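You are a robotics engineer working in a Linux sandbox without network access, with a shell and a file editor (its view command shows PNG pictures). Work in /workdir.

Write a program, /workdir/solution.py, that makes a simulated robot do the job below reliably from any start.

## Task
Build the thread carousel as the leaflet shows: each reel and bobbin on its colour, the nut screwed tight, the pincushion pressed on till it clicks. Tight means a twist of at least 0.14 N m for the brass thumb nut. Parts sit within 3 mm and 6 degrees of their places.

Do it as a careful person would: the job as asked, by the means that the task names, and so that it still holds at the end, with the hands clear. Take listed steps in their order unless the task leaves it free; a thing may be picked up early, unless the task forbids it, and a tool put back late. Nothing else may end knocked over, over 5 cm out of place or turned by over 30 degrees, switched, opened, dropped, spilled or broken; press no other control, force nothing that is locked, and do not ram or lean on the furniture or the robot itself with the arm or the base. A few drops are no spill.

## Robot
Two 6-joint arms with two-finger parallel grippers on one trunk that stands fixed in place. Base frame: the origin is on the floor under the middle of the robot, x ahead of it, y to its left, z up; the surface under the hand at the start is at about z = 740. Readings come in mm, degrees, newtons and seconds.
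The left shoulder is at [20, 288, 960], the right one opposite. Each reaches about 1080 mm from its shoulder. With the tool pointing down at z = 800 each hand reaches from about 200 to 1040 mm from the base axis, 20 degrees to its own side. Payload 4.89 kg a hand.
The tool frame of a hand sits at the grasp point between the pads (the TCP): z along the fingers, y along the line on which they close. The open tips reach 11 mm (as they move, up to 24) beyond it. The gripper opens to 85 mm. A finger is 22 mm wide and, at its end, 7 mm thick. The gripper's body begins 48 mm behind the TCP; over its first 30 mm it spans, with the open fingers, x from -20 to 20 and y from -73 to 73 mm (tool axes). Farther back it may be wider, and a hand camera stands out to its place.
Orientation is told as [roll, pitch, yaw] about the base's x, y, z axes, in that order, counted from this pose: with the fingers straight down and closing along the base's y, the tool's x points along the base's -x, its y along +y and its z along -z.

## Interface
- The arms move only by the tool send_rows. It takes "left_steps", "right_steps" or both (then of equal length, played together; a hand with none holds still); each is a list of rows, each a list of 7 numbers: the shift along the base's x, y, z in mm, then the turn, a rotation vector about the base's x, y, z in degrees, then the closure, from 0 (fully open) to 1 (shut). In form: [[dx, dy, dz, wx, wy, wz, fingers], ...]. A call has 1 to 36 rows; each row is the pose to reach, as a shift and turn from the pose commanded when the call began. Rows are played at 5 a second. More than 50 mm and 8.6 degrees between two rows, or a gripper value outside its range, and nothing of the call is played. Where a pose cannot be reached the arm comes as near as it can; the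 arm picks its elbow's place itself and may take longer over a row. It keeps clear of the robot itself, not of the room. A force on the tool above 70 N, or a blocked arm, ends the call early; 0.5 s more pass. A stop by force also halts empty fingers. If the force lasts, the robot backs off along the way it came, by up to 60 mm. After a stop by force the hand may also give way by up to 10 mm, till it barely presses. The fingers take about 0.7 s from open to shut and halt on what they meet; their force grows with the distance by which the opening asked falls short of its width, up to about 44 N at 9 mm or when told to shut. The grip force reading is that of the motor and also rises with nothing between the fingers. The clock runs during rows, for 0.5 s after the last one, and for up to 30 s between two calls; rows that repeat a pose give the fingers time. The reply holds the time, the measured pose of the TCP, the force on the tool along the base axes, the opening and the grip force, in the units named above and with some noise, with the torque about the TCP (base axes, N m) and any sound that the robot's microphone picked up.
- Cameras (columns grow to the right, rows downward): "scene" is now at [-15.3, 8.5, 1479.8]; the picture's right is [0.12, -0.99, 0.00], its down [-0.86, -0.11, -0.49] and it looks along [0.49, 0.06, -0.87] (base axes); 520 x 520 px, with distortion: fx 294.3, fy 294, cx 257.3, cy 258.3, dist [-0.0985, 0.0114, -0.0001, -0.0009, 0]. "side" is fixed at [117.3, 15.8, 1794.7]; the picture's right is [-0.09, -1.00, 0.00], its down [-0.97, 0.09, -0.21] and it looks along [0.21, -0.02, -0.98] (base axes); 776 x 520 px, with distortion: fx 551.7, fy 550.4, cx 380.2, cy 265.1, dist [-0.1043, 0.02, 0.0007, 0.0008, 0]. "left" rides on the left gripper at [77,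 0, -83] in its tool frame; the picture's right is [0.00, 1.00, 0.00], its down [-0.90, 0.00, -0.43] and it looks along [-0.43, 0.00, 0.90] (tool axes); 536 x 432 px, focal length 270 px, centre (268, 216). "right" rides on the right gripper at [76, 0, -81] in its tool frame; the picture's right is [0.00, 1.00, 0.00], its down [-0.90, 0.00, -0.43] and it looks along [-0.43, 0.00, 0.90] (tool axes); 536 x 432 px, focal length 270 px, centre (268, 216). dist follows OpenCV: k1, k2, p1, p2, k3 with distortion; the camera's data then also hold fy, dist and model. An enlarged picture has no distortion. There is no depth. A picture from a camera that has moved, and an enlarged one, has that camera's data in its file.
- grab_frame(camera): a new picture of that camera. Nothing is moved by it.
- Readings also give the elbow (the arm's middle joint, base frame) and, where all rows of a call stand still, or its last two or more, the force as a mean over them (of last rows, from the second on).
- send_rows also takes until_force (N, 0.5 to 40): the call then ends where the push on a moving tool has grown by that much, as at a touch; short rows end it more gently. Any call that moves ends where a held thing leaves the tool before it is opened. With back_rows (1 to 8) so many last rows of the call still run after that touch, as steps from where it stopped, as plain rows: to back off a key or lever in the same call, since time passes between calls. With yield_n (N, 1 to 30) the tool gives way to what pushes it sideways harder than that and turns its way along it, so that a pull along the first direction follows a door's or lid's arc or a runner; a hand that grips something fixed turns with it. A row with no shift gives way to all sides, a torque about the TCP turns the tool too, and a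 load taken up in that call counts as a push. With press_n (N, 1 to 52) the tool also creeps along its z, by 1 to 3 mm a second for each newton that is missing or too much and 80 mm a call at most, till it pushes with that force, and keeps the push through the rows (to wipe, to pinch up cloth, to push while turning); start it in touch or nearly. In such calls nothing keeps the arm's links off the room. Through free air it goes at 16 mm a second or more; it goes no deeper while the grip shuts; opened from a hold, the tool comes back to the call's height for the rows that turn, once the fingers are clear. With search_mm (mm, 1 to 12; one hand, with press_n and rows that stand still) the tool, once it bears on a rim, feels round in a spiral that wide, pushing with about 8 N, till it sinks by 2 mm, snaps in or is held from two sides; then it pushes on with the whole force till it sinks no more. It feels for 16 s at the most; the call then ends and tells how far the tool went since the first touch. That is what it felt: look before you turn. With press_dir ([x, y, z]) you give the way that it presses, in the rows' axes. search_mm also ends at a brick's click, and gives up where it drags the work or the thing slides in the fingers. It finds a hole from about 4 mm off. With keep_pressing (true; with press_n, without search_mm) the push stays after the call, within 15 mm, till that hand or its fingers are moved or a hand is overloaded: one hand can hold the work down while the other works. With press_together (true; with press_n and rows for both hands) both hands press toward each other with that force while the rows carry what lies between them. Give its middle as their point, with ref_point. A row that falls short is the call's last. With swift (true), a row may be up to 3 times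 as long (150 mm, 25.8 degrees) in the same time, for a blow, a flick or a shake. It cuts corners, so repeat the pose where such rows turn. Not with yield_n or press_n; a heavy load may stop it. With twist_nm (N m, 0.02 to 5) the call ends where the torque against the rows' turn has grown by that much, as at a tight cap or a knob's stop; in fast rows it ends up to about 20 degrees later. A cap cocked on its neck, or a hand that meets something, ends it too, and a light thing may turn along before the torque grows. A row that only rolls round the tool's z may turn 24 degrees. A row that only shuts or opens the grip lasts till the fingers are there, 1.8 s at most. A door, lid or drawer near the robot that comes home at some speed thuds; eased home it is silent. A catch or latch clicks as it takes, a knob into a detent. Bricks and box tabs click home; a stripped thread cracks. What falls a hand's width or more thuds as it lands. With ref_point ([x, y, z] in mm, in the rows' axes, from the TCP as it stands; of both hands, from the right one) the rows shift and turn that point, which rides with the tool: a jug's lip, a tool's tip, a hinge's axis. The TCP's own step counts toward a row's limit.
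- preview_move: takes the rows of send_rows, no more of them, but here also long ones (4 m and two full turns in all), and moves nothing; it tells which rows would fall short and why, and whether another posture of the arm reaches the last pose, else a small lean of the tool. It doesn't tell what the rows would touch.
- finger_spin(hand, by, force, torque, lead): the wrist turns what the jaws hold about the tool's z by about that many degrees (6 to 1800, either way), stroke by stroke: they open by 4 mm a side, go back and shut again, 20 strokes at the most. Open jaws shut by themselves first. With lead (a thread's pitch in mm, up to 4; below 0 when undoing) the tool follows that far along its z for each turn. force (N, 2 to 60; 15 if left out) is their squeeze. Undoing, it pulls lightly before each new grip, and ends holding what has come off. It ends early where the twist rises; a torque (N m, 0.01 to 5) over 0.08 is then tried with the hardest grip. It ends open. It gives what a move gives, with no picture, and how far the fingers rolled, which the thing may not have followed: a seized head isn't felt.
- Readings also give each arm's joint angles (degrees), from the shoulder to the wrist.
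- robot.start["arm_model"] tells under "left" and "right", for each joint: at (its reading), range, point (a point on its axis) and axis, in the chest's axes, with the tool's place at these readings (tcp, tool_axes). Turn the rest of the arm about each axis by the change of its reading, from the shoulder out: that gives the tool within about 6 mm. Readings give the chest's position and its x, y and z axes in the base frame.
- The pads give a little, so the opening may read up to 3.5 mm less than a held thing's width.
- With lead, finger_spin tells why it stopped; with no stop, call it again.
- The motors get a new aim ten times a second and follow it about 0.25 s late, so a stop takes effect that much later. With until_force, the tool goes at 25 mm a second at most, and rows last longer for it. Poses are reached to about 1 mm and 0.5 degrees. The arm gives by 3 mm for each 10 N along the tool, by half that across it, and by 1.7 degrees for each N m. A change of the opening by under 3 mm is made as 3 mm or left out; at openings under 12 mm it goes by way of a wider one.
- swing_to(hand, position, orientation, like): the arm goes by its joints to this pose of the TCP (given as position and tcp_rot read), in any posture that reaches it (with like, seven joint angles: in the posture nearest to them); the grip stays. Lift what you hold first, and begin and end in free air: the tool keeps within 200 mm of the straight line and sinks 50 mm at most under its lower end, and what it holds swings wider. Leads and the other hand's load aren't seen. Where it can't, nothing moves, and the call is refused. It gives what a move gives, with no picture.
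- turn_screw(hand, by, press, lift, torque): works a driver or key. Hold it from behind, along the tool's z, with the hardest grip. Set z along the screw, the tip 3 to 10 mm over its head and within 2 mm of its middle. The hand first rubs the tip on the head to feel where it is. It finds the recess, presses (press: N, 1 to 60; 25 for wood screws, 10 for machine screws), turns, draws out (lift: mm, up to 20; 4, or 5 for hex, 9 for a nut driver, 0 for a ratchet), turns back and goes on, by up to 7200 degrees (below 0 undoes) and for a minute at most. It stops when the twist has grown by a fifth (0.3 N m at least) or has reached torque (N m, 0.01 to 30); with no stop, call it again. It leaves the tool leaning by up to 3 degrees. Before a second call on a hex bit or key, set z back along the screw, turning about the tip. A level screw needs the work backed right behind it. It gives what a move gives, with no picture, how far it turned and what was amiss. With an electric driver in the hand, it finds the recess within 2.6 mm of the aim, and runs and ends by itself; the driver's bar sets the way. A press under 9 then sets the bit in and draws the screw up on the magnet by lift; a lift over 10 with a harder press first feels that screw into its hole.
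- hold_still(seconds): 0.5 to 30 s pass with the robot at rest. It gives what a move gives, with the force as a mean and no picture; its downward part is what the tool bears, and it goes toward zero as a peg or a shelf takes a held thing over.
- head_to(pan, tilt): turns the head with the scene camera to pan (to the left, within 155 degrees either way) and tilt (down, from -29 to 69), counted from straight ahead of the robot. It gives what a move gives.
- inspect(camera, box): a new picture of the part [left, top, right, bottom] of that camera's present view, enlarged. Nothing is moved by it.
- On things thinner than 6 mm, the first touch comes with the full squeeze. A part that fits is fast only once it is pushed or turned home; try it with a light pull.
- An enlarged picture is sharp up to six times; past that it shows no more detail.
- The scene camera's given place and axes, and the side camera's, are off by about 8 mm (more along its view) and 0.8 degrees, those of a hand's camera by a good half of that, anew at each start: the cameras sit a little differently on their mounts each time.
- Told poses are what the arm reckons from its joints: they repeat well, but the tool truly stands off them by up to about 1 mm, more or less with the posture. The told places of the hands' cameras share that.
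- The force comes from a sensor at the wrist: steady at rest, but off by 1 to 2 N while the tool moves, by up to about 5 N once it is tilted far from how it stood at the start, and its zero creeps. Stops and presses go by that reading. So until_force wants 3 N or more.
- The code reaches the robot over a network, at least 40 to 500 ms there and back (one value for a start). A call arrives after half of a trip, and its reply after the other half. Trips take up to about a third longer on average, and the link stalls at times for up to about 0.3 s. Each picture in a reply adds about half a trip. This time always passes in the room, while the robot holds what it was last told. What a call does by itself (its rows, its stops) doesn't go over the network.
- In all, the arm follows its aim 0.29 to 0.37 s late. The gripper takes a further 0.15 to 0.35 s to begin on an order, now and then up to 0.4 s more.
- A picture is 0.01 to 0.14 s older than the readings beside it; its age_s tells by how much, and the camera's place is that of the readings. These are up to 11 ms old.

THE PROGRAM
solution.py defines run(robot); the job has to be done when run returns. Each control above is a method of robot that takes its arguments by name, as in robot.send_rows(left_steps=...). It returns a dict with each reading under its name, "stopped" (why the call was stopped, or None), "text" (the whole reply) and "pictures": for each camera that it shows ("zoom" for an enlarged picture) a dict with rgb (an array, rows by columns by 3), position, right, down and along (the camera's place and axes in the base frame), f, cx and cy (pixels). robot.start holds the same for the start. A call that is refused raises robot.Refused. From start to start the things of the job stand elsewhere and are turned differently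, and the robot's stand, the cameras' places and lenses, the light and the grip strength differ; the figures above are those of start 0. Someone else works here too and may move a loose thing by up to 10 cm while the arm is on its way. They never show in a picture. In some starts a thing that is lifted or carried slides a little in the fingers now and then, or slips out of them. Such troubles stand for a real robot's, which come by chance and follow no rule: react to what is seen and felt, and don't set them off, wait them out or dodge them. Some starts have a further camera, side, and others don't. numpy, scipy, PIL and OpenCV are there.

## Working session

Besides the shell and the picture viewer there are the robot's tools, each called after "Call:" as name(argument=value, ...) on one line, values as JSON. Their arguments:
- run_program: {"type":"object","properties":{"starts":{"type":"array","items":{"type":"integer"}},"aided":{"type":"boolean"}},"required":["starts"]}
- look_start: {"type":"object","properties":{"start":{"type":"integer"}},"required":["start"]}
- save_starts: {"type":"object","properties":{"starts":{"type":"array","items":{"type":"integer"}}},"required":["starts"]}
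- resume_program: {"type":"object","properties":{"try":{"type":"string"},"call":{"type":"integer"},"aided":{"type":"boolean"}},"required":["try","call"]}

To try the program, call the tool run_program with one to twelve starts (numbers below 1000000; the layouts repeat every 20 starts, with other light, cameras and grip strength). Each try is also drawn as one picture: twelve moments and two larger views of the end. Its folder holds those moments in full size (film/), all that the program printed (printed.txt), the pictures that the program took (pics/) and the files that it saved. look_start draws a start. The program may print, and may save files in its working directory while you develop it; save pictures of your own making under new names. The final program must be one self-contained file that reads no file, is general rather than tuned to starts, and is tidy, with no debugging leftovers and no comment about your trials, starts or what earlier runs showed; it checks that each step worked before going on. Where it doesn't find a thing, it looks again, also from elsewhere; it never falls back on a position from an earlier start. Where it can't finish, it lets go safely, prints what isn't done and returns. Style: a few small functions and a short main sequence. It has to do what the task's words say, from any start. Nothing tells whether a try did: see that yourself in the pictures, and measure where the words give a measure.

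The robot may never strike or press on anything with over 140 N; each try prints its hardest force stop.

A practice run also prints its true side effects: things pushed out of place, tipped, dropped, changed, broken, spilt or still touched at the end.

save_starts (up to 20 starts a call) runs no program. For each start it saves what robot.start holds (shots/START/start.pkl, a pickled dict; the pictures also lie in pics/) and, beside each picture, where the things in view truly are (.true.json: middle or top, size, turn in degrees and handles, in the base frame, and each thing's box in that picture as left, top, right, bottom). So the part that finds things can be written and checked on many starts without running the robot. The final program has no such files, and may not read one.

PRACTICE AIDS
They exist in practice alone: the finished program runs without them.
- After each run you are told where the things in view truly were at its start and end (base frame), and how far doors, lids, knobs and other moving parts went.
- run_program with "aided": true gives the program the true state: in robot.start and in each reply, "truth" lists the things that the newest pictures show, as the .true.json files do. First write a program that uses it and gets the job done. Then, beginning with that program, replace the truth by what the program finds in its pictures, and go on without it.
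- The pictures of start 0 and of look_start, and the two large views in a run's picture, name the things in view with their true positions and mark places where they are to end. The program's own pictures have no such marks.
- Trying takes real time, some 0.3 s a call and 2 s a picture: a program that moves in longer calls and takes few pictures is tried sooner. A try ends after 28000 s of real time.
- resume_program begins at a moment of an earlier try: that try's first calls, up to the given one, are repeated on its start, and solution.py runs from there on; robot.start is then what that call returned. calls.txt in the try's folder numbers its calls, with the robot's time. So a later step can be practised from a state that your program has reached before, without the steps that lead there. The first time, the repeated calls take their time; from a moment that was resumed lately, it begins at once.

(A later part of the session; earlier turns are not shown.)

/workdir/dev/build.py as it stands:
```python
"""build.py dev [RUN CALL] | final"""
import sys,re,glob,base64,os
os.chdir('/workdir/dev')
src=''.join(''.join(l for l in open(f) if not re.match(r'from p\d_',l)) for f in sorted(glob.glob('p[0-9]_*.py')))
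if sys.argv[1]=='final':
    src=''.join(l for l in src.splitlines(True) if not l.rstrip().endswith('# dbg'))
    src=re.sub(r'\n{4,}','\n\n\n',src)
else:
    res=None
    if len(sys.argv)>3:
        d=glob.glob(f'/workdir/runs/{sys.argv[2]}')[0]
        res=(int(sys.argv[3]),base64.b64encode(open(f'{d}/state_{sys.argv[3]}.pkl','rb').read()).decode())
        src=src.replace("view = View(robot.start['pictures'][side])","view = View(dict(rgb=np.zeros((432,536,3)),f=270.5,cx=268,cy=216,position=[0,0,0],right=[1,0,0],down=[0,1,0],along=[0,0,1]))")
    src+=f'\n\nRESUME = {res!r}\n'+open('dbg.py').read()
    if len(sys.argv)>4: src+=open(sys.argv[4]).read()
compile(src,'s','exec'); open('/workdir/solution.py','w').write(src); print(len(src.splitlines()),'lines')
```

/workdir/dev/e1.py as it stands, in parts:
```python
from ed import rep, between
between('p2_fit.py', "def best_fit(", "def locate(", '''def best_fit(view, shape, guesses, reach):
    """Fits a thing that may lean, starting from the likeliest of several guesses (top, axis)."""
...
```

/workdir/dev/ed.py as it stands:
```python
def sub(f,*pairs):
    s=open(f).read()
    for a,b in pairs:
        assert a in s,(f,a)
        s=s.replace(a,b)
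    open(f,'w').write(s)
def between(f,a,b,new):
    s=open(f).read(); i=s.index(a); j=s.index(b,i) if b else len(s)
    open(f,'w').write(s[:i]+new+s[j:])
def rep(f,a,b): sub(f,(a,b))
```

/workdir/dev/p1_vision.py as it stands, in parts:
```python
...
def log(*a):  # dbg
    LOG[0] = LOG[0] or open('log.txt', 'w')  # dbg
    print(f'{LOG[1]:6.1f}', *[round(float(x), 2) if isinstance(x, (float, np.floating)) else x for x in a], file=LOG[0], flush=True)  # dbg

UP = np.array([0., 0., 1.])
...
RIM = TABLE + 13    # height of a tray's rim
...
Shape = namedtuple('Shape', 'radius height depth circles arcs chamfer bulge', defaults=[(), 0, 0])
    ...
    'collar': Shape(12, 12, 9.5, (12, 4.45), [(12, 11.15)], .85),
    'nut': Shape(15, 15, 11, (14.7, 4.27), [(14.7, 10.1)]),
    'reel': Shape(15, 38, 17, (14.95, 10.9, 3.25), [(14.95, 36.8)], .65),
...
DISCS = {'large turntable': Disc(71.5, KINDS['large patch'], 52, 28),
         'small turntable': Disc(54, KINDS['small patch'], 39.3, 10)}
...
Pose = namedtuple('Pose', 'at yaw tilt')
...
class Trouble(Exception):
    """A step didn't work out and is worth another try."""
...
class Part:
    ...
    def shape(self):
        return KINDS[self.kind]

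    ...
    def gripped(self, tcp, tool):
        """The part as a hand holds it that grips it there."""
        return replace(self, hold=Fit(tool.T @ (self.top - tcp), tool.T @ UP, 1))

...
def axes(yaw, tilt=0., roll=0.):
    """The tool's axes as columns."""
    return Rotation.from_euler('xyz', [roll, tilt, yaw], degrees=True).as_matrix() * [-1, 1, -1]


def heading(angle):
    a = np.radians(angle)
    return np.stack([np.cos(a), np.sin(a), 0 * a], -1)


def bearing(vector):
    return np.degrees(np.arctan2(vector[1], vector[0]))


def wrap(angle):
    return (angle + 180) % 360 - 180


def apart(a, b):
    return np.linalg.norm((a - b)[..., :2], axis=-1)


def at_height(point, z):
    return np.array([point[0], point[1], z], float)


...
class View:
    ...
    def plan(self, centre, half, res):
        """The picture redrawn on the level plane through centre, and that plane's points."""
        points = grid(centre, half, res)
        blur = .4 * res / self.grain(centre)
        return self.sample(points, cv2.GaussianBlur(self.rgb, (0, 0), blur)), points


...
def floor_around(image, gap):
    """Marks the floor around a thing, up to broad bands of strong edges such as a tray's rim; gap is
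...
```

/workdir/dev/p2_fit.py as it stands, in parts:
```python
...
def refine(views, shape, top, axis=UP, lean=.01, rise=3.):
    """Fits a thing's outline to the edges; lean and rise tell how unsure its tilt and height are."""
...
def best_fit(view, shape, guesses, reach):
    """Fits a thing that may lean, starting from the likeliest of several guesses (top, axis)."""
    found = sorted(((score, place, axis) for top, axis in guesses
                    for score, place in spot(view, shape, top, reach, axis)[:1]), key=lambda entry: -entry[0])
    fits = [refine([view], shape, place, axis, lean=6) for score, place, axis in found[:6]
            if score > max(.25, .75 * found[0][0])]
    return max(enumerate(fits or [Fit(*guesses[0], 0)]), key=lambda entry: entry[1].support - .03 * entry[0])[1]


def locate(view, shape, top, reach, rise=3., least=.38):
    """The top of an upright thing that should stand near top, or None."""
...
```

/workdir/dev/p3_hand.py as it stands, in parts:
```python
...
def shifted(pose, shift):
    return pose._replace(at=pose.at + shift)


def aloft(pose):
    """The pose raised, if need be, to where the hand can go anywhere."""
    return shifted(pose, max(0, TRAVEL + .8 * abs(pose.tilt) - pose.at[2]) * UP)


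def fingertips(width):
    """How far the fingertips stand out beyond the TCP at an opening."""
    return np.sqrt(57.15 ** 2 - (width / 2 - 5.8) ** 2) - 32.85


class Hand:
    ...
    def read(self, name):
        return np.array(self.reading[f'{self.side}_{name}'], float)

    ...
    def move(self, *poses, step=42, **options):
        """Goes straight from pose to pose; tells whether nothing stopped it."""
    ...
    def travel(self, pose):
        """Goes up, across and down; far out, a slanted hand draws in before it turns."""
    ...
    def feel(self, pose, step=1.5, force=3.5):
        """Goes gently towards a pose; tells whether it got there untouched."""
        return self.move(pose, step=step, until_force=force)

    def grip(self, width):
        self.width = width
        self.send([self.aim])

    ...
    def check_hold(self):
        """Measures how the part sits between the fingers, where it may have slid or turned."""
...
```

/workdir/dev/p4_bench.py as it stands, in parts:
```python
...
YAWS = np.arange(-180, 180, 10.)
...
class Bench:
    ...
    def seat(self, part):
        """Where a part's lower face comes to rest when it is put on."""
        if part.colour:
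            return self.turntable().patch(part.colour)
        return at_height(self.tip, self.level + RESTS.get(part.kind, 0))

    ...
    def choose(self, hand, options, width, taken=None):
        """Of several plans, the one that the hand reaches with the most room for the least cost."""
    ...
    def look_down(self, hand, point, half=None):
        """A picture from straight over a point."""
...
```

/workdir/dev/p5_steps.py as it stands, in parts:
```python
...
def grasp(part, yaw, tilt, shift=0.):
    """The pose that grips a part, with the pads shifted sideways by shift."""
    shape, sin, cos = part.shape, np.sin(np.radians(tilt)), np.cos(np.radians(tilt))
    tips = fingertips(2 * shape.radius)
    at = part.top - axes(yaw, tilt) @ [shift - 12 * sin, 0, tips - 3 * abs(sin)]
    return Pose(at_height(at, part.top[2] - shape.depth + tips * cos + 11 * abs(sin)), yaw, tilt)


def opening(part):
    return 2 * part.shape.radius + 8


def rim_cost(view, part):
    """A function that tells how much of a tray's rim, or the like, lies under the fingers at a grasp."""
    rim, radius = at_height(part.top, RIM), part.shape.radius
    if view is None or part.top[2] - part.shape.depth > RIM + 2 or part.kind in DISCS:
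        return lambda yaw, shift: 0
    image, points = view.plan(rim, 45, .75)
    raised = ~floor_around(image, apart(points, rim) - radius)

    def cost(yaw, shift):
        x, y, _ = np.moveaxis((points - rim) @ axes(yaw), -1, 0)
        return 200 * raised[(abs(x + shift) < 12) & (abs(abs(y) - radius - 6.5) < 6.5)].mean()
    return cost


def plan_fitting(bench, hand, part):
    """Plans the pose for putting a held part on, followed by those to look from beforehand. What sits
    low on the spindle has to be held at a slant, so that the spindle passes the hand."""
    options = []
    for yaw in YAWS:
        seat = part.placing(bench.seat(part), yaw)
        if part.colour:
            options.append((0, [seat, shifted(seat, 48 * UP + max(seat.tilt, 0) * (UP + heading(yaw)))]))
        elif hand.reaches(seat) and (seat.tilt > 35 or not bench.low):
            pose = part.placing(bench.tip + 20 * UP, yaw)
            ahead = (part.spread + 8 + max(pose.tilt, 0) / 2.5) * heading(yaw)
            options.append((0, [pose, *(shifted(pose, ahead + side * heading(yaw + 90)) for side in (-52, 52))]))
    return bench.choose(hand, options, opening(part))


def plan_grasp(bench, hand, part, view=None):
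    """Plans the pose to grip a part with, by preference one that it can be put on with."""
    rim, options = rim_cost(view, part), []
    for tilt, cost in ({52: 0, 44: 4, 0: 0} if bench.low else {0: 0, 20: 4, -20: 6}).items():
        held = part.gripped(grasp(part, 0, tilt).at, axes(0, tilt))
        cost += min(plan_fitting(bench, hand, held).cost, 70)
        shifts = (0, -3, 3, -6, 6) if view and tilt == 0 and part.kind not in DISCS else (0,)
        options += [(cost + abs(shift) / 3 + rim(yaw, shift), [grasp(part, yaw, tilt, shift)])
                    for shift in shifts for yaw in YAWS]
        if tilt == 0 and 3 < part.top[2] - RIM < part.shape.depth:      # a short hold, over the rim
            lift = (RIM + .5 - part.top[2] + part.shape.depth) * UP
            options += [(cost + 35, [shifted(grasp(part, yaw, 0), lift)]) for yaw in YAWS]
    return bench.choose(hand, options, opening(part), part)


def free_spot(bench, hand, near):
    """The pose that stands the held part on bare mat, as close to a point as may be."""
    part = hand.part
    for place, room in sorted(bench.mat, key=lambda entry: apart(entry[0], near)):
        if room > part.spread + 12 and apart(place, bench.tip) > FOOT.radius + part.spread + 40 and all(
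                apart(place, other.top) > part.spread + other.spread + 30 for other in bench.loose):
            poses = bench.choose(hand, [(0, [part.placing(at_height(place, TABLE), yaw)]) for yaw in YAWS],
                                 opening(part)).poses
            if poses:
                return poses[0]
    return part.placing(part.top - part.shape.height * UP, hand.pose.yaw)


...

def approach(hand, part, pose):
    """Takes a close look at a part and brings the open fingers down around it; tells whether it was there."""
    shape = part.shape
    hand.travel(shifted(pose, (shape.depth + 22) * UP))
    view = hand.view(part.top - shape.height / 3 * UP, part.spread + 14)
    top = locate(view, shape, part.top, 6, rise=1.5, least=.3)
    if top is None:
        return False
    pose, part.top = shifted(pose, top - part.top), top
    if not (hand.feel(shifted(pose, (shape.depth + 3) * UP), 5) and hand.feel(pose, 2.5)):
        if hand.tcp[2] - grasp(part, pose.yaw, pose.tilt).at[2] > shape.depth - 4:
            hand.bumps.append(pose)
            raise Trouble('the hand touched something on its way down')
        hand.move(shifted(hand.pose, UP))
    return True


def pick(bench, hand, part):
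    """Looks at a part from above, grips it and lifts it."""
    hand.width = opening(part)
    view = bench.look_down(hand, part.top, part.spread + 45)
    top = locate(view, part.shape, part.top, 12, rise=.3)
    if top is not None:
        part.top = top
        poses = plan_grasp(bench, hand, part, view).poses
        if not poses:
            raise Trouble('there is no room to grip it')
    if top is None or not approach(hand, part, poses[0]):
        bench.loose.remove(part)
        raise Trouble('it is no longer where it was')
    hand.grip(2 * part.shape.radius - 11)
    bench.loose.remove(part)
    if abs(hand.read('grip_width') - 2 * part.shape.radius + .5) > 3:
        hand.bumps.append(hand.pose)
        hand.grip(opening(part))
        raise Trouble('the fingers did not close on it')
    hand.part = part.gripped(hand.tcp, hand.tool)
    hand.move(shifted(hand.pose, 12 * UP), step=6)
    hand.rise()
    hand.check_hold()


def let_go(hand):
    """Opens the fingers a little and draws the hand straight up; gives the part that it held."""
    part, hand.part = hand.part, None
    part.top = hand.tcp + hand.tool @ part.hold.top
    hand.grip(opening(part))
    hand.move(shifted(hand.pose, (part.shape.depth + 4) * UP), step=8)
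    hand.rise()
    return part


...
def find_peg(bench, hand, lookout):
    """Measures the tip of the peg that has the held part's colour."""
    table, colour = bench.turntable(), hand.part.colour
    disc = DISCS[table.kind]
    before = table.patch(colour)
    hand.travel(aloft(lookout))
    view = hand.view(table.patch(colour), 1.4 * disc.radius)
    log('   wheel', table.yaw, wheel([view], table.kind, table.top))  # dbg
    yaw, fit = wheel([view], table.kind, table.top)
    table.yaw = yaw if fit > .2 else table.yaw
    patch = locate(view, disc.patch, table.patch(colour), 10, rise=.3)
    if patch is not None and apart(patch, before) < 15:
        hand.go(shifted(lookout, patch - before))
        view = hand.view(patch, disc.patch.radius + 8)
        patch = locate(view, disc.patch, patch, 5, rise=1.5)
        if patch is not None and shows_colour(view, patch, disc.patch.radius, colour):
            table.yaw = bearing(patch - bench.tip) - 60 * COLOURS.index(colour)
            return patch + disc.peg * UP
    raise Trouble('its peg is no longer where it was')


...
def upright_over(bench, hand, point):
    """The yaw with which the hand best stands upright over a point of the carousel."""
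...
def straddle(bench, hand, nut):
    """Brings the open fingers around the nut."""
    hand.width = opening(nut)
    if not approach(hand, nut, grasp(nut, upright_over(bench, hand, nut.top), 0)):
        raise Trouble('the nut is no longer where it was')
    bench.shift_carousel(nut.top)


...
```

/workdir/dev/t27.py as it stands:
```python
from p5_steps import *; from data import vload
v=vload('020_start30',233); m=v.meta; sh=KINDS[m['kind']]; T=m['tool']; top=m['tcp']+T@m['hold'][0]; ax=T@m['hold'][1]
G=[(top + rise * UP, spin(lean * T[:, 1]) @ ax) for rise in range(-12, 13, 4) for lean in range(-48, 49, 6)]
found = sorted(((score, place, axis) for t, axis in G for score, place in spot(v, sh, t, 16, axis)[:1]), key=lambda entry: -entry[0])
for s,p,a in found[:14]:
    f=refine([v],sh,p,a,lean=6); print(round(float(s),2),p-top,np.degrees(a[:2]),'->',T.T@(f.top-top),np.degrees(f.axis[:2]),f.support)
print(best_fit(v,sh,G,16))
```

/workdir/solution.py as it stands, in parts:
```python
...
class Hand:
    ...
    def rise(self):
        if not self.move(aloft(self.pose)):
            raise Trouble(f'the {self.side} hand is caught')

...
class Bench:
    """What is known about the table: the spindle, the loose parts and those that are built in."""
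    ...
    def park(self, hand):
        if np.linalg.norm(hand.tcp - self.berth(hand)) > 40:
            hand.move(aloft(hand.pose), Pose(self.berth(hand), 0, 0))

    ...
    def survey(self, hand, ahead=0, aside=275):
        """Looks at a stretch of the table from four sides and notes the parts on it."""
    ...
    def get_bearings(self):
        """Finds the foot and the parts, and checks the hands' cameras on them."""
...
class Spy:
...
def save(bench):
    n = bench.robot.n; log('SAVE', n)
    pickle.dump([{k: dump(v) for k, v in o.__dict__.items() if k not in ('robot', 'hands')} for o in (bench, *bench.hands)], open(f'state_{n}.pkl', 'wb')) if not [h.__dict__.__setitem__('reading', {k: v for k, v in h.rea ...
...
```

```bash
cd /workdir/dev; python3 - <<'E'
from ed import rep, between
rep('p2_fit.py',"""    fits = [refine([view], shape, place, axis, lean=6) for score, place, axis in found[:6]
            if score > max(.25, .75 * found[0][0])]
""","""    fits = [refine([view], shape, place, axis, lean=6) for score, place, axis in found[:6] if score > .25]
""")
between('p5_steps.py',"def rim_cost(view, part):","def plan_fitting",'''def rim_cost(view, part):
    """A function that tells how much of a tray's rim, or the like, lies under the fingers at a grasp,
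    and the way from the part to the open floor."""
    rim, radius = at_height(part.top, RIM), part.shape.radius
    if view is None or part.top[2] - part.shape.depth > RIM + 2 or part.kind in DISCS:
        return (lambda yaw, shift: 0), None
    image, points = view.plan(rim, 45, .75)
    raised = ~floor_around(image, apart(points, rim) - radius)

    def cost(yaw, shift):
        x, y, _ = np.moveaxis((points - rim) @ axes(yaw), -1, 0)
        return 200 * raised[(abs(x + shift) < 12) & (abs(abs(y) - radius - 6.5) < 6.5)].mean()
    return cost, heading(bearing(points[~raised].mean(0) - rim))


''')
rep('p5_steps.py',"""            options.append((0, [seat, shifted(seat, 48 * UP + max(seat.tilt, 0) * (UP + heading(yaw)))]))
""","""            hidden = abs(wrap(yaw - bearing(bench.seat(part) - bench.tip))) < 30       # by the spindle
            options.append((4 * hidden, [seat, shifted(seat, 48 * UP + max(seat.tilt, 0) * (UP + heading(yaw)))]))
""")
between('p5_steps.py',"def plan_grasp","def free_spot",'''def plan_grasp(bench, hand, part, view=None):
    """Plans the pose to grip a part with, by preference one that it can be put on with; for a part
    that a tray's rim hems in, the two poses that draw it clear."""
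    (rim, way), options = rim_cost(view, part), []
    for tilt, cost in ({52: 0, 44: 4, 0: 0} if bench.low else {0: 0, 20: 4, -20: 6}).items():
        held = part.gripped(grasp(part, 0, tilt).at, axes(0, tilt))
        cost += min(plan_fitting(bench, hand, held).cost, 70)
        shifts = (0, -3, 3, -6, 6) if view and tilt == 0 and part.kind not in DISCS else (0,)
        options += [(cost + abs(shift) / 3 + rim(yaw, shift), [grasp(part, yaw, tilt, shift)])
                    for shift in shifts for yaw in YAWS]
        if way is not None:
            at = part.top + fingertips(0) * UP
            options += [(cost + 22, [Pose(at, yaw, 0), Pose(at + 20 * way, yaw, 0)]) for yaw in YAWS]
    return bench.choose(hand, options, opening(part), part)


''')
between('p5_steps.py',"def pick(bench","def let_go",'''def draw_clear(hand, part, start, end):
    """Lays the shut fingers on a part and draws it over the floor."""
    hand.width = 0
    hand.travel(shifted(start, 8 * UP))
    hand.feel(shifted(start, -4 * UP))
    hand.move(shifted(hand.pose, end.at - start.at), step=2.5, press_n=4)
    part.top = part.top + .8 * (end.at - start.at)
    hand.move(shifted(hand.pose, 8 * UP), step=4)


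def size_up(bench, hand, part):
    """Looks at a part from above and draws it clear if need be; gives the pose to grip it with."""
    for _ in range(3):
        hand.width = opening(part)
        view = bench.look_down(hand, part.top, part.spread + 45)
        top = locate(view, part.shape, part.top, 18, rise=.3)
        if top is None:
            return None
        part.top = top
        poses = plan_grasp(bench, hand, part, view).poses
        if poses and len(poses) == 1:
            return poses[0]
        if poses:
            draw_clear(hand, part, *poses)
    raise Trouble('there is no room to grip it')


def pick(bench, hand, part):
    """Grips a part and lifts it."""
    pose = size_up(bench, hand, part)
    if pose is None or not approach(hand, part, pose):
        bench.loose.remove(part)
        raise Trouble('it is no longer where it was')
    hand.grip(2 * part.shape.radius - 11)
    bench.loose.remove(part)
    if abs(hand.read('grip_width') - 2 * part.shape.radius + .5) > 3:
        hand.bumps.append(hand.pose)
        hand.grip(opening(part))
        raise Trouble('the fingers did not close on it')
    hand.part = part.gripped(hand.tcp, hand.tool)
    hand.move(shifted(hand.pose, 12 * UP), step=6)
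    hand.move(aloft(hand.pose))
    hand.check_hold()


''')
rep('p5_steps.py',"patch = locate(view, disc.patch, patch, 5, rise=1.5)","patch = locate(view, disc.patch, patch, 5, rise=1.5, least=.3)")
rep('p5_steps.py',"> shape.depth - 4:","> shape.depth - 6:")
E
python3 t27.py | tail -1; grep -n -E "STEP|SAVE|TROUBLE" ../runs/020_start33/log.txt | tail -22; awk '/STEP the purple bobbin/,/STEP the collar/' ../runs/020_start33/log.txt | cut -c1-200 | head -40; cat t21.py t23.py
```

```text
Fit(top=array([ 770.19, -168.47,  983.29]), axis=array([ 0.05, -0.  ,  1.  ]), support=np.float32(0.8178716))
694: 530.9 STEP the orange bobbin
748: 565.0 SAVE 345
749: 565.0 STEP the yellow bobbin
802: 598.8 SAVE 368
803: 598.8 STEP the green bobbin
856: 634.3 SAVE 392
857: 634.3 STEP the blue bobbin
910: 669.7 SAVE 416
911: 669.7 STEP the purple bobbin
936: 684.1 TROUBLE the purple bobbin the fingers did not close on it
996: 737.2 SAVE 453
997: 737.2 STEP the collar
1050: 780.5 SAVE 479
1051: 780.5 STEP the nut
1103: 821.9 SAVE 505
1104: 821.9 STEP tightening the nut
1143:1026.6 SAVE 536
1144:1026.6 STEP the pincushion
1197:1068.1 SAVE 562
1198:1068.1 STEP pressing the pincushion home
1210:1085.6 SAVE 570
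1211:1085.6 STEP []
 669.7 STEP the purple bobbin
 669.7    choose left 5.45 1.91 [600.35 142.71 880.03] 30.0 0.0
 669.7    choose left 5.44 1.92 [603.85 144.73 882.33] 30.0 20.0
 669.7    choose left 4.98 2.38 [596.85 140.69 882.33] 30.0 -20.0
 669.7    choose right 6.53 1.91 [600.35 142.71 880.03] 30.0 0.0
 669.7    choose right 7.89 1.27 [603.85 140.69 882.33] -30.0 20.0
 669.7    choose right 5.73 1.27 [603.85 140.69 882.33] 150.0 -20.0
 669.7    choose right 6.53 99.0 [ 662.84 -236.13  771.11] 150.0 0
 669.7   FETCH right
 669.7    choose right 0.0 99.0 [ 599.49 -196.86  980.  ] 150.0 0
 673.6   move right [ 599.49 -196.86  980.  ] 150.0 0 err [-0.09 -0.34 -0.1 ] [ 0.2  0.2 -0.2] F [-0.1  0.1 -0.5] w 28.5 
 673.6    pic 418
 673.6    spot 10.25 [(0.71, array([ 0.11, -0.32,  0.  ])), (0.18, array([6.81, 3.21, 0.  ]))]
 673.6    fit [ 663.09 -236.38  756.58] [ 0.25 -0.25 -0.  ] 0.72
 673.6    choose right 6.53 1.91 [600.35 142.71 880.03] 30.0 0.0
 673.6    choose right 7.89 1.27 [603.85 140.69 882.33] -30.0 20.0
 673.6    choose right 5.73 1.27 [603.85 140.69 882.33] 150.0 -20.0
 673.6    choose right 41.53 99.0 [ 663.09 -236.38  777.63] 150.0 0
 676.9   move right [ 663.09 -236.38  809.23] 150.0 0 err [-0.19 -0.42 -0.03] [ 0.2  0.2 -0.2] F [ 0.   0.3 -0.6] w 28.5 
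 676.9    pic 420
 676.9    spot 10.25 [(0.7, array([ 0.02, -0.03,  0.  ])), (0.21, array([ 2.58, -5.01,  0.  ]))]
 676.9    fit [ 663.88 -236.85  758.16] [ 0.79 -0.47  1.58] 0.8
 679.0   move right [ 663.88 -236.85  791.81] 150.0 0 err [-0.38 -0.15 -0.41] [ 0.2  0.2 -0.2] F [0.4 0.1 0.1] w 28.5 
 681.2   move right [ 663.88 -236.85  779.21] 150.0 0 err [ 0.02 -0.05 -0.11] [ 0.2  0.2 -0.2] F [-0.1  0.3  0.1] w 28.5 
 682.8 TEXT 423 send_rows ['stopped in row 1 (right hand): the held thing left the tool; the commanded pose is now the measured one']
 684.1 TROUBLE the purple bobbin the fingers did not close on it
 686.1   move right [ 663.9 -236.6  980. ] 150.1 0.0 err [-0.3  0.1 -0.1] [-0.1  0.   0. ] F [-0.2  0.2 -1. ] w 28.8 
 686.1    choose left 0.0 65.52 [645.78 125.63 980.  ] 0.0 0
 692.1   move right [ 400.   -413.28 1060.  ] 0 0 err [ 0.5  -0.52 -0.6 ] [0.1 0.1 0. ] F [ 0.2  0.1 -0.3] w 28.8 
 695.9   move left [645.78 125.63 980.  ] 0.0 0 err [-0.08 -0.23  0.  ] [ 0.2  0.  -0.1] F [-0.6  0.3 -0.4] w 30.1 
 695.9    pic 429
 695.9    carousel [array([565.03, 124.86, 853.5 ])]
 699.8   move left [ 400.    576.72 1060.  ] 0 0 err [-0.1  -0.22 -0.1 ] [ 0.  -0.1 -0.1] F [-0.7  0.4 -0.6] w 30.1 
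 702.4   move right [ 525.28 -150.86  997.96] 0 13.5 err [-0.08  0.46 -0.36] [0.  0.  0.2] F [-0.2 -0.1 -0.1] w 84.8 
 702.4    pic 432
 705.9   move right [ 534.3  -276.04  990.  ] 75 -12.5 err [ 0.2  -0.16  0.1 ] [-0.2  0.   0.2] F [-0.1  0.1 -0.5] w 84.8 
 705.9    pic 434
 709.3   move right [ 575.63 -150.86  986.03] 0 0 err [-0.73 -0.24 -0.13] [-0.2 -0.2  0.2] F [-0.4 -0.2 -0.3] w 84.8 
 709.3    pic 436
 712.7   move right [529.32 -21.84 990.  ] -75 -12.5 err [-0.32  0.24 -0.3 ] [-0.1 -0.1  0. ] F [-0.1 -0.1 -0.1] w 84.8 
import glob,re,pickle,numpy as np,cv2,os
from p5_steps import *
import p1_vision; 
from data import vload
out=[]
for d in sorted(glob.glob('/workdir/runs/01[4-9]_*')):
    if not os.path.exists(d+'/log.txt') or not os.path.exists(d+'/v'): continue
    L=open(d+'/log.txt').read().split('\n'); step=None; want=False; n=None
    for l in L:
        if 'STEP' in l: step=l.split('STEP')[1].strip()
        if 'FETCH' in l: want=True; n=None
        if want and ' pic ' in l: n=int(l.split()[-1])
        if want and n and ' fit [' in l:
            top=np.array(l.split('[')[1].split(']')[0].split(),float); want=False
            kind=step.split()[-1]
            if kind in ('bobbin','ring','collar','nut'):
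                v=vload(os.path.basename(d),n)
                im,pts=v.plan(at_height(top,TABLE+13),45,.75)
                out.append((os.path.basename(d),n,kind,top,im))
        if 'TROUBLE' in l: want=False
pickle.dump(out,open('rims.pkl','wb')); print(len(out))
ims=[o[4].astype(np.uint8)[...,::-1].copy() for o in out]
for i,m in enumerate(ims): cv2.putText(m,str(i),(2,10),0,.35,(255,0,255))
while len(ims)%14: ims.append(ims[0]*0)
cv2.imwrite('/tmp/a.png',np.vstack([np.hstack(ims[i:i+14]) for i in range(0,len(ims),14)]))
import pickle,numpy as np,cv2
from p5_steps import *
from data import vload
out=pickle.load(open('rims.pkl','rb')); ims=[]
for i,(d,n,kind,top,im) in enumerate(out):
    p=Part(kind,top); f=rim_cost(vload(d,n),p); r=p.shape.radius
    if f(0,0)+f(90,0)+f(40,0)+f(-40,0)==0: continue
    c,y,s=min((f(y,s)+abs(s)/3+.012*abs(y),y,s) for y in YAWS[9:27] for s in (0,-3,3,-6,6))
    x=cv2.resize(im.astype(np.uint8)[...,::-1],None,fx=1.5,fy=1.5); g=grasp(p,y,0,s)
    for sg in (1,-1):
        q=np.array([[a,sg*b,0] for a,b in ((-11,r+4),(11,r+4),(11,r+11.5),(-11,r+11.5))])@axes(y).T+g.at-top
        cv2.polylines(x,[(q[:,1::-1]*2+90.5).round().astype(np.int32)],True,(255,0,0))
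    cv2.putText(x,f'{i} c{c:.1f} y{y:.0f} s{s}',(2,10),0,.4,(255,0,255)); ims.append(x)
while len(ims)%10: ims.append(ims[0]*0)
cv2.imwrite('/tmp/a.png',np.vstack([np.hstack(ims[i:i+10]) for i in range(0,len(ims),10)]))
```

```bash
cd /workdir/dev; tail -n 30 x3.py x4.py; cat > x5.py <<'E'

STEPS = STEPS[:18]
E
python3 - <<'E'
from p5_steps import *
for i,s in enumerate(STEPS): print(i,s[0],end='; ')
E
```

```text
==> x3.py <==
    hand.go(grasp(part, yaw, 0)); at()
    hand.grip(19); at()
    hand.send([hand.aim]*4, press_n=10); at()
    for i in range(14):
        a = hand.aim
        hand.send([(a[0], spin([0,0,-k]) @ a[1]) for k in (1,2,3,4,4,4)], press_n=10, twist_nm=.3); at()
        if abs(hand.read('torque')[2]) > .28: break
    hand.send([hand.aim]*4); at()
    hand.grip(38); at()
    hand.part = None; hand.go(aloft(hand.pose)); bench.built.append(part)
    locate(hand.view(seat + 14*UP, 30), part.shape, seat + 15*UP, 6, .25)
    save(bench)
    part = bench.find('pincushion', None)
    pick(bench, hand, part)
    tip, yaw = onto_spindle(bench, hand)
    seat = at_height(tip, bench.level)
    hand.go(hand.placing(tip + 12 * UP, yaw))
    hand.check_hold()
    hand.move(hand.placing(tip + 4 * UP, yaw), step=5)
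    hand.feel(hand.placing(seat - 4*UP, yaw), 1.2, 4); at()
    for f in (8, 14, 20, 26, 32):
        hand.send([hand.aim]*8, press_n=f); at()
        hand.view(tip, 45)
        if 'click' in hand.reading['text']: print(hand.reading['text']); break
    hand.check_hold()
    hand.feel(shifted(hand.pose, 3*UP), .5, 3); at()
    hand.move(shifted(hand.pose, -3*UP), step=1); at()
    let_go(hand)
    locate(hand.view(seat + 27*UP, 40), part.shape, seat + 27*UP, 6)
    hand.park()

==> x4.py <==

def run(robot):
    import re
    bench = Bench(robot)
    for hand in bench.hands:
        hand.move(Pose(at_height(hand.tcp, 1100), 0, 0))
        bench.park(hand)
    rng = np.random.default_rng(0); out = []
    def rows(hand, poses):
        return [[*(p.at - hand.aim[0]), *turn_between(hand.aim[1], axes(p.yaw, p.tilt)), 0] for p in poses]
    n = 0
    for hand in bench.hands:
        for i in range(330):
            if i % 3: at = np.array([rng.uniform(190, 420), hand.sign * rng.uniform(150, 560), rng.uniform(755, 830)])
            else: at = np.array([rng.uniform(650, 1000), hand.sign * rng.uniform(-250, 450), rng.uniform(755, 1000)])
            p = Pose(at, rng.uniform(-180, 180), rng.choice([0, 0, 20, -20, 52]))
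            stretch = hand.posture(p)[1]
            if 260 < stretch < 720 or stretch > 860 or abs(wrap(p.yaw - hand.posture(p)[0])) > 172: continue
            way = [aloft(p)._replace(yaw=hand.unwound(p) / 2, tilt=0, at=np.array([520, 250 * hand.sign, 1000])), aloft(p)._replace(at=np.array([520, 250 * hand.sign, 1000])), aloft(p), p]
            t = time.time()
            try: r = robot.preview_move(**{hand.side + '_steps': np.array(rows(hand, way)).tolist()})
            except robot.Refused as e: print('refused', e); continue
            n += 1
            if n < 8: print({k: v for k, v in r.items() if k != 'pictures'}, time.time() - t)
            out.append((hand.side, tuple(p), hand.posture(p), hand.posture(aloft(p)), r['text']))
    pickle.dump(out, open('reach.pkl', 'wb'))
0 finding the parts; 1 the ring; 2 the large turntable; 3 the red reel; 4 the orange reel; 5 the yellow reel; 6 the green reel; 7 the blue reel; 8 the purple reel; 9 the spacer; 10 the ring; 11 the small turntable; 12 the red bobbin; 13 the orange bobbin; 14 the yellow bobbin; 15 the green bobbin; 16 the blue bobbin; 17 the purple bobbin; 18 the collar; 19 the nut; 20 tightening the nut; 21 the pincushion; 22 pressing the pincushion home; 
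```

```bash
cd /workdir/dev; python3 build.py dev 020_start33 416 x5.py
```

```text
1406 lines
```

Call:
resume_program(try="020_start33", call=416)

```text
start 33: the program ran to its end; ended at 723 s after 31 calls; force stops 0; side effects: none; picture: runs/021_start33/film.png
truly, at the start (base frame, mm): carousel foot middle [566.0, 126.0, 826.0], turned -76.0 degrees; white bearing ring middle [432.0, 324.0, 750.0], turned 66.0 degrees; large turntable middle [601.0, 427.0, 763.0], turned -90.0 degrees; long brown spacer middle [674.0, 287.0, 765.0], turned -146.0 degrees; white bearing ring middle [499.0, 297.0, 750.0], turned -90.0 degrees; small turntable middle [440.0, 461.0, 758.0], turned 175.0 degrees; black collar middle [595.0, 326.0, 751.0], turned -36.0 degrees; red cotton reel middle [636.0, -37.0, 764.0], turned -90.0 degrees; red plastic bobbin middle [409.0, -293.0, 746.0], turned 89.0 degrees; orange cotton reel middle [551.0, -20.0, 764.0], turned 80.0 degrees; orange plastic bobbin middle [492.0, -56.0, 751.0], turned -179.0 degrees; yellow cotton reel middle [631.0, -191.0, 764.0], turned 153.0 degrees; yellow plastic bobbin middle [450.0, -150.0, 751.0], turned -94.0 degrees; green cotton reel middle [414.0, -34.0, 764.0], turned -158.0 degrees; green plastic bobbin middle [486.0, -232.0, 751.0], turned -33.0 degrees; blue cotton reel middle [728.0, -182.0, 759.0], turned -17.0 degrees
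truly, at the end (base frame, mm): carousel foot middle [566.0, 126.0, 826.0], turned -76.0 degrees; white bearing ring middle [566.0, 126.0, 841.0], turned 65.0 degrees; large turntable middle [566.0, 125.0, 786.0], turned -119.0 degrees; long brown spacer middle [565.0, 126.0, 816.0], turned -148.0 degrees; white bearing ring middle [566.0, 126.0, 763.0], turned -90.0 degrees; small turntable middle [566.0, 126.0, 859.0], turned 175.0 degrees; black collar middle [595.0, 326.0, 751.0], turned -36.0 degrees; red cotton reel middle [521.0, 151.0, 795.0], turned -79.0 degrees; red plastic bobbin middle [569.0, 165.0, 860.0], turned 140.0 degrees; orange cotton reel middle [521.0, 99.0, 795.0], turned 141.0 degrees; orange plastic bobbin middle [534.0, 148.0, 860.0], turned 142.0 degrees; yellow cotton reel middle [566.0, 74.0, 795.0], turned -146.0 degrees; yellow plastic bobbin middle [531.0, 109.0, 860.0], turned -73.0 degrees; green cotton reel middle [611.0, 100.0, 795.0], turned 92.0 degrees; green plastic bobbin middle [562.0, 88.0, 860.0], turned -32.0 degrees; blue cotton reel middle [610.0, 152.0, 795.0], turned 33.0 degrees
The carousel is built.
```

```bash
cd /workdir/dev; cut -c1-200 ../runs/021_start33/log.txt | grep -v "choose" | head -70
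```

```text
   0.0 STEP the purple bobbin
   0.0   FETCH right
 674.0   move right [ 599.49 -196.86  980.  ] 150.0 0 err [ 0.41 -0.34  0.1 ] [ 0.1  0.2 -0.2] F [-0.4  0.2 -0.8] w 28.5 
 674.0    pic 418
 674.0    spot 10.25 [(0.73, array([0.37, 0.  , 0.  ])), (0.2, array([ 3.9 , 12.53,  0.  ]))]
 674.0    fit [ 663.09 -236.2   756.59] [ 0.26 -0.07  0.  ] 0.68
 677.6   move right [ 663.09 -236.2   788.59] 150.0 0 err [ 0.11 -0.6  -0.19] [ 0.2  0.2 -0.2] F [-0.2  0.2  0.2] w 0.0 
 679.9   move right [ 663.09 -236.2   776.59] 150.0 0 err [0.11 0.3  4.01] [ 0.2  0.2 -0.2] F [0.1 0.1 1. ] w 0.0 STOP
 682.5   move right [ 648.05 -222.84  780.6 ] 149.8 0.2 err [ 0.65  0.34 -0.2 ] [0.1 0.2 0. ] F [ 0.9 -1.4  4.1] w 0.0 
 684.1   move right [ 648.18 -222.77  788.56] 149.8 0.24 err [-0.18  0.17 -2.36] [ 0.2  -0.04  0.  ] F [ 0.   0.  -0.8] w 0.0 
 686.7   move right [ 587.63 -186.48  980.  ] 150.0 0 err [-0.03 -0.02  0.4 ] [-0.2  0.  -0.2] F [ 0.   0.1 -0.2] w 28.8 
 686.7    pic 424
 686.7    spot 10.25 [(0.75, array([-3.27,  2.73,  0.  ])), (0.17, array([2.11, 8.08, 0.  ]))]
 686.7    fit [ 647.61 -223.14  756.6 ] [-3.37  2.62  0.02] 0.78
 690.3   move right [ 645.01 -221.64  802.73] 150.0 0 err [-0.01 -0.16 -0.13] [-0.2 -0.1 -0.2] F [-0.1 -0.1  0.2] w 28.8 
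 690.3    pic 426
 690.3    spot 10.25 [(0.75, array([ 0.48, -0.13,  0.  ])), (0.22, array([-3.6 ,  2.52,  0.  ]))]
 690.3    fit [ 648.69 -223.65  757.9 ] [ 1.08 -0.51  1.29] 0.83
 692.3   move right [ 646.09 -222.15  785.02] 150.0 0 err [-0.19 -0.35  0.48] [-0.2 -0.1 -0.2] F [-0.3 -0.2 -0.1] w 28.8 
 694.5   move right [ 646.09 -222.15  772.42] 150.0 0 err [ 0.11 -0.25  0.78] [-0.2 -0.1  0.3] F [ 0.  -0.1  0. ] w 28.8 
 697.5   move right [ 646.13 -222.24  784.7 ] 150.11 -0.04 err [0.17 0.04 0.3 ] [-0.2  -0.06  0.19] F [-0.2  0.1 -0.6] w 20.5 
 699.5   move right [ 646.16 -222.23  980.04] 150.15 -0.05 err [-0.36 -0.07  0.26] [-0.2  -0.05  0.15] F [ 0.2 -0.1 -0.8] w 20.5 
 699.5    pic 432
 699.5    hold bobbin 0.5 [ 2.42 -0.04 16.22] moved [-0.38  0.05  0.92] [ 0.64 -0.06  0.  ] [ 0.59 -0.27] 0.94
 703.9   move right [601.92 145.4  980.43] 60.0 0.54 err [-0.22  0.5   0.17] [ 0.    0.06 -0.2 ] F [-0.4 -0.2 -0.1] w 20.5 
 703.9    pic 434
 703.9    wheel -273.27 (np.float64(87.5), np.float32(0.45962638))
 703.9    spot 13.1 [(0.82, array([-0.08,  0.84,  0.  ])), (0.2, array([-2.51,  8.48,  0.  ]))]
 703.9    fit [600.22 143.98 853.46] [ 0.11  0.8  -0.04] 0.77
 705.7   move right [601.8  146.67 930.19] 60.0 0.54 err [ 0.2  -0.07 -0.49] [ 0.   -0.04 -0.2 ] F [-0.1 -0.3  0.1] w 20.5 
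 705.7    pic 436
 705.7    spot 13.1 [(0.81, array([ 0.1 , -0.38,  0.  ]))]
 705.7    fit [600.66 144.13 852.13] [ 0.43  0.14 -1.32] 0.99
 705.7    colour purple [0.0, 0.03, 0.01, 0.0, 0.06, 0.91]
 707.2   move right [601.96 146.35 902.33] 60.0 0.54 err [-0.36  0.35 -0.33] [ 0.   -0.04 -0.2 ] F [ 0.1  0.  -0.1] w 20.5 
 707.2    pic 438
 707.2    hold bobbin 0.5 [ 2.43  0.02 16.22] moved [0.   0.06 0.01] [0.05 0.01 0.  ] [ 0.17 -0.21] 0.89
 708.8   move right [602.01 146.34 894.33] 60.0 0.59 err [-0.21 -0.44 -0.33] [ 0.   -0.09 -0.2 ] F [-0.1  0.1 -0.3] w 20.5 
 711.6   move right [602.01 146.34 884.33] 60.0 0.59 err [-0.11 -0.14 -0.13] [ 0.   -0.09 -0.2 ] F [-0.2  0.   0.2] w 20.5 
 712.8   move right [602.01 146.34 884.2 ] 60.0 0.59 err [-0.11 -0.14  0.1 ] [ 0.   -0.09 -0.2 ] F [ 0.  -0.2  0.1] w 20.5 
 714.6   move right [602.01 146.34 876.7 ] 60.0 0.59 err [-0.21  0.06  4.5 ] [0.   0.01 0.3 ] F [-0.4  0.1  1.1] w 20.5 STOP
 714.6    seated 0 -0.5
 717.2   move right [601.8 146.4 894.8] 60.3 0.6 err [-0.1  0.  -0.6] [0. 0. 0.] F [ 0.2  0.  -1. ] w 28.5 
 718.8   move right [601.78 146.4  980.48] 60.3 0.6 err [ 0.02 -0.2   0.52] [ 0.  0. -0.] F [ 0.1 -0.1 -0.7] w 28.5 
 718.8    pic 446
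 718.8    spot 10.25 [(0.71, array([0.38, 0.51, 0.  ])), (0.23, array([ 0.04, -2.74,  0.  ]))]
 718.8    fit [599.82 143.66 867.47] [-0.02 -0.03  1.97] 0.86
 718.8 SAVE 446
 718.8 STEP []
 723.1   move right [ 400.   -413.28 1060.  ] 0 0 err [-0.2   0.08 -0.3 ] [-0.1  0.1  0. ] F [-0.2  0.5 -0.4] w 28.5 
```

```bash
cd /workdir/dev; python3 - <<'E'
from ed import rep
rep('p5_steps.py',"part.top = part.top + .8 * (end.at - start.at)","part.top = part.top + end.at - start.at")
rep('p5_steps.py',"top = locate(view, part.shape, part.top, 18, rise=.3)","top = locate(view, part.shape, part.top, 12, rise=.3)")
import glob,re,numpy as np
for d in sorted(glob.glob('/workdir/runs/0[12][0-9]_*')):
    try: L=open(d+'/log.txt').read().split('\n')
    except: continue
    k=0
    for l in L:
        if 'FETCH' in l: k=0
        m=re.search(r'hold ([a-z ]+) [0-9.]+ \[(.*?)\] moved \[(.*?)\] \[(.*?)\].* ([0-9.]+)$',l)
        if m:
            k+=1; mv=np.array(m[3].split(),float)
            if (mv[2]>2.2 if k==1 else mv[2]>1.5) and float(m[5])>.6: print(d[-11:],l[:7],m[1],k,m[2],'|',m[3],'|',m[4],m[5])
        if 'held thing left' in l or 'thud' in l: print(d[-11:],l[:230])
E
```

```text
/010_start0  184.8  pincushion 4 -2.03  0.06  8.37 | -2.05 -0.41  3.72 | 3.86 0.62 0.14 0.74
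/011_start0  673.0  bobbin 16 -1.88 -0.02 16.71 | -1.61 -0.05  2.09 |  2.16 -1.2   0.03 0.87
/011_start0  701.6  bobbin 17 -1.55  0.11 16.8  | -1.5   0.44  2.23 | 2.29 0.9  0.05 0.93
/016_start1  128.7  large turntable 3 -1.51  0.01 15.66 | -3.07  0.02  4.3  | -0.69 -1.02 -0.96 0.73
/016_start5   69.0  ring 2 -7.47 -0.06 19.95 | -2.3  -0.08  1.8  | -0.05 -0.85 -0.06 0.95
/016_start5  294.2  reel 2 -0.21  0.    9.78 |  0.13 -0.05  3.14 | -0.31 -0.22  0.   0.94
/016_start5  329.1  reel 2 -1.34 -0.   13.34 | -1.54 -0.07  3.43 |  0.43 -0.35  0.15 0.92
/016_start5  729.2  bobbin 2 -5.33  0.06 16.38 | -1.7   0.06  2.23 | 2.24 0.55 0.02 0.94
/016_start5  797.6  bobbin 2 -0.9  -0.13 16.45 | -0.94 -0.09  1.64 |  2.13 -0.67  0.02 0.9
/016_start8  312.3  reel 2  0.46 -0.01 11.09 | -0.01 -0.    3.68 | -0.38  0.07  0.   0.93
/016_start8  570.1  bobbin 2 -1.53  0.06 16.26 | -1.5   0.1   1.85 | 2.21 1.21 0.05 0.88
/016_start8  671.2  bobbin 2 -1.23 -0.05 16.07 | -1.28 -0.04  1.55 |  1.87 -0.37  0.02 0.93
/016_start8 1002.1  pincushion 2 0.17 0.11 5.38 | -0.56  0.24  1.65 | 0.54 1.09 0.02 0.62
019_start11  327.2  reel 1 -1.9  -0.02 14.19 | -2.36 -0.26  4.51 | 2.38 0.02 0.93 0.96
/019_start2  544.8  bobbin 3 -1.87 -0.1  22.92 |  0.15 -0.13  4.89 | 29.03  0.27 24.52 0.62
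/019_start9  742.2  bobbin 2 -0.94 -0.02 16.08 | -1.46 -0.08  1.93 |  1.9   0.32 -0.02 0.92
020_start33  682.8 TEXT 423 send_rows ['stopped in row 1 (right hand): the held thing left the tool; the commanded pose is now the measured one']
020_start33  735.9 TEXT 451 send_rows ['stopped in row 3 (right hand): the held thing left the tool; the commanded pose is now the measured one']
020_start35  362.8  reel 2 -0.5   0.   11.04 | -1.08 -0.03  1.72 | 1.07 0.04 0.4  0.95
020_start37  869.2 TEXT 502 send_rows ['heard: thud', 'stopped in row 6 (right hand): the held thing left the tool; the commanded pose is now the measured one']
```

```bash
cd /workdir/dev; awk '/STEP the nut/,0' ../runs/020_start37/log.txt | cut -c1-220 | head -40
```

```text
 847.6 STEP the nut
 847.6    choose left 0.0 24.8 [449.86   9.27 960.55] 0.0 0.0
 847.6    choose left 0.0 24.08 [453.7    9.27 962.9 ] 0.0 20.0
 847.6    choose left 0.0 22.93 [446.01   9.27 962.9 ] 0.0 -20.0
 847.6    choose right 0.0 24.8 [449.86   9.27 960.55] 0.0 0.0
 847.6    choose right 0.0 24.08 [453.7    9.27 962.9 ] 0.0 20.0
 847.6    choose right 0.0 22.93 [446.01   9.27 962.9 ] 0.0 -20.0
 847.6    choose right 4.0 39.93 [ 334.33 -398.31  768.84] 0.0 20
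 847.6   FETCH right
 847.6    choose right 0.0 99.0 [ 409.82 -398.93  980.  ] 0.0 0
 852.6   move left [ 400.    460.31 1060.  ] 0 0 err [-0.4  -0.01 -0.2 ] [-0.1 -0.1  0.2] F [-0.2 -1.3  0.2] w 32.7 
 854.5   move right [ 409.82 -398.93  980.  ] 0.0 0 err [-0.42  0.23 -0.2 ] [-0.1  0.   0.2] F [-0.4  0.3 -0.3] w 38.1 
 854.5    pic 495
 854.5    spot 15 [(0.69, array([-0.42, -0.24,  0.  ])), (0.18, array([ 8.56, -6.2 ,  0.  ]))]
 854.5    fit [ 330.08 -398.56  753.93] [-0.4  -0.25 -0.01] 0.78
 854.5    choose right 0.0 24.8 [449.86   9.27 960.55] 0.0 0.0
 854.5    choose right 0.0 24.08 [453.7    9.27 962.9 ] 0.0 20.0
 854.5    choose right 0.0 22.93 [446.01   9.27 962.9 ] 0.0 -20.0
 854.5    choose right 4.6 41.57 [ 332.55 -401.51  768.83] -50.0 20
 859.7   move right [ 332.55 -401.51  801.83] -50.0 20 err [-0.25  0.61  0.47] [ 0.1 -0.2  0. ] F [-0.3  0.5 -0.1] w 38.1 
 859.7    pic 497
 859.7    spot 15 [(0.64, array([0.3 , 0.09, 0.  ]))]
 859.7    fit [ 330.01 -397.97  756.61] [-0.07  0.59  2.67] 0.75
 861.9   move right [ 332.48 -400.92  785.5 ] -50.0 20 err [-0.18 -0.08  0.5 ] [ 0.1 -0.2  0. ] F [-0.2  1.1 -0.2] w 38.1 
 864.2   move right [ 332.48 -400.92  771.5 ] -50.0 20 err [-0.08  0.02  0.5 ] [ 0.1 -0.2  0. ] F [-0.6  1.1 -0.1] w 38.1 
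 867.3   move right [ 332.45 -400.93  783.68] -50.0 19.93 err [ 0.05  0.03 -0.28] [ 0.1  -0.13 -0.  ] F [-0.4  0.9 -1.2] w 29.7 
 869.2 TEXT 502 send_rows ['heard: thud', 'stopped in row 6 (right hand): the held thing left the tool; the commanded pose is now the measured one']
 869.2   move right [ 332.46 -400.93  995.92] -50.0 19.9 err [  0.44  -0.07 -16.72] [ 0.2 -0.4 -0. ] F [-0.4  0.8 -0.6] w 19.2 STOP
 869.2 TROUBLE the nut the right hand is caught
 870.5   move right [ 332.9 -401.   995.6] -50.0 19.5 err [-0.2 -0.1  0.1] [0.1 0.1 0. ] F [-0.7  0.8 -1.1] w 19.2 
 870.5    choose left 0.0 61.73 [526.58  16.01 980.  ] 0.0 0
 873.2   move right [ 400.   -529.69 1060.  ] 0 0 err [ 0.2  -0.51  0.  ] [0.  0.  0.3] F [-1.   1.1 -0.5] w 18.9 
 876.7   move left [526.58  16.01 980.  ] 0.0 0 err [-0.48 -0.11 -0.2 ] [ 0.1 -0.1  0.2] F [ 0.2 -0.1  0.3] w 32.7 
 876.7    pic 506
 876.7    carousel [array([450.4 ,  10.19, 853.5 ]), array([471.21,  44.38, 853.5 ]), array([462.38,  45.09, 853.5 ])]
 880.5   move left [ 400.    460.31 1060.  ] 0 0 err [-0.2  -0.11 -0.4 ] [-0.1 -0.1  0.2] F [-0.2 -0.9  0.7] w 32.7 
 883.0   move right [ 411.86 -264.92  990.8 ] 0 13.5 err [-0.16  0.22  0.1 ] [-0.1 -0.3  0. ] F [-0.5  0.5 -0.3] w 84.9 
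 883.0    pic 509
 886.5   move right [ 418.52 -385.71  990.  ] 75 -12.5 err [ 0.08 -0.09  0.2 ] [-0.1  0.   0. ] F [-0.3  1.6 -0.4] w 84.9 
 886.5    pic 511
```

```bash
cd /workdir/dev; python3 - <<'E'
from ed import rep
rep('p1_vision.py',"'nut': Shape(15, 15, 11,","'nut': Shape(15, 15, 12.5,")
rep('p5_steps.py','''def approach(hand, part, pose):
    """Takes a close look at a part and brings the open fingers down around it; tells whether it was there."""''','''def approach(hand, part, pose, rise=.3):
    """Takes a close look at a part, whose height is known to within rise, and brings the open fingers
    down around it; tells whether it was there."""''')
rep('p5_steps.py',"top = locate(view, shape, part.top, 6, rise=1.5, least=.3)","top = locate(view, shape, part.top, 6, rise, least=.3)")
rep('p5_steps.py',"grasp(nut, upright_over(bench, hand, nut.top), 0)):","grasp(nut, upright_over(bench, hand, nut.top), 0), 1.5):")
E
cat > x6.py <<'E'

def run(robot):
    robot = Spy(robot); bench = Bench(robot); bench.get_bearings(); save(bench)
    rng = np.random.default_rng(int(bench.tip[0] * 10))
    parts = [p for p in bench.loose if p.kind not in DISCS]
    parts = [p for p in parts if p.kind != 'bobbin' or p.colour in ('red', 'green', 'blue')]
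    parts = [p for p in parts if p.kind != 'reel' or p.colour in ('orange', 'green', 'purple', 'yellow')]
    for part in sorted(parts, key=lambda p: p.top[1]):
        hand = min(bench.hands, key=lambda hand: plan_grasp(bench, hand, part).cost - hand.sign * np.clip((part.top - bench.home)[1] / 40, -4, 4))
        bench.built = [Part('spacer', bench.tip)]
        try:
            pick(bench, hand, part)
            z = rng.uniform(830, 980)
            hand.move(hand.pose._replace(at=at_height(hand.tcp, z)))
            log('DROP', part.kind, part.colour, part.top, z)
            hand.part = None; hand.grip(opening(part) - 3); hand.rise()
        except Trouble as t:
            log('TROUBLE', t); hand.part = None; hand.move(aloft(hand.pose))
    bench.built = []
    for hand in bench.hands:
        log('SURVEY', hand.side); bench.survey(hand)
    for hand in bench.hands: bench.park(hand)
    save(bench)
    robot.grab_frame(camera='scene')
    robot.inspect(camera='scene', box=[100, 100, 420, 420])
E
python3 build.py dev; cat x6.py >> ../solution.py
```

```text
1405 lines
```

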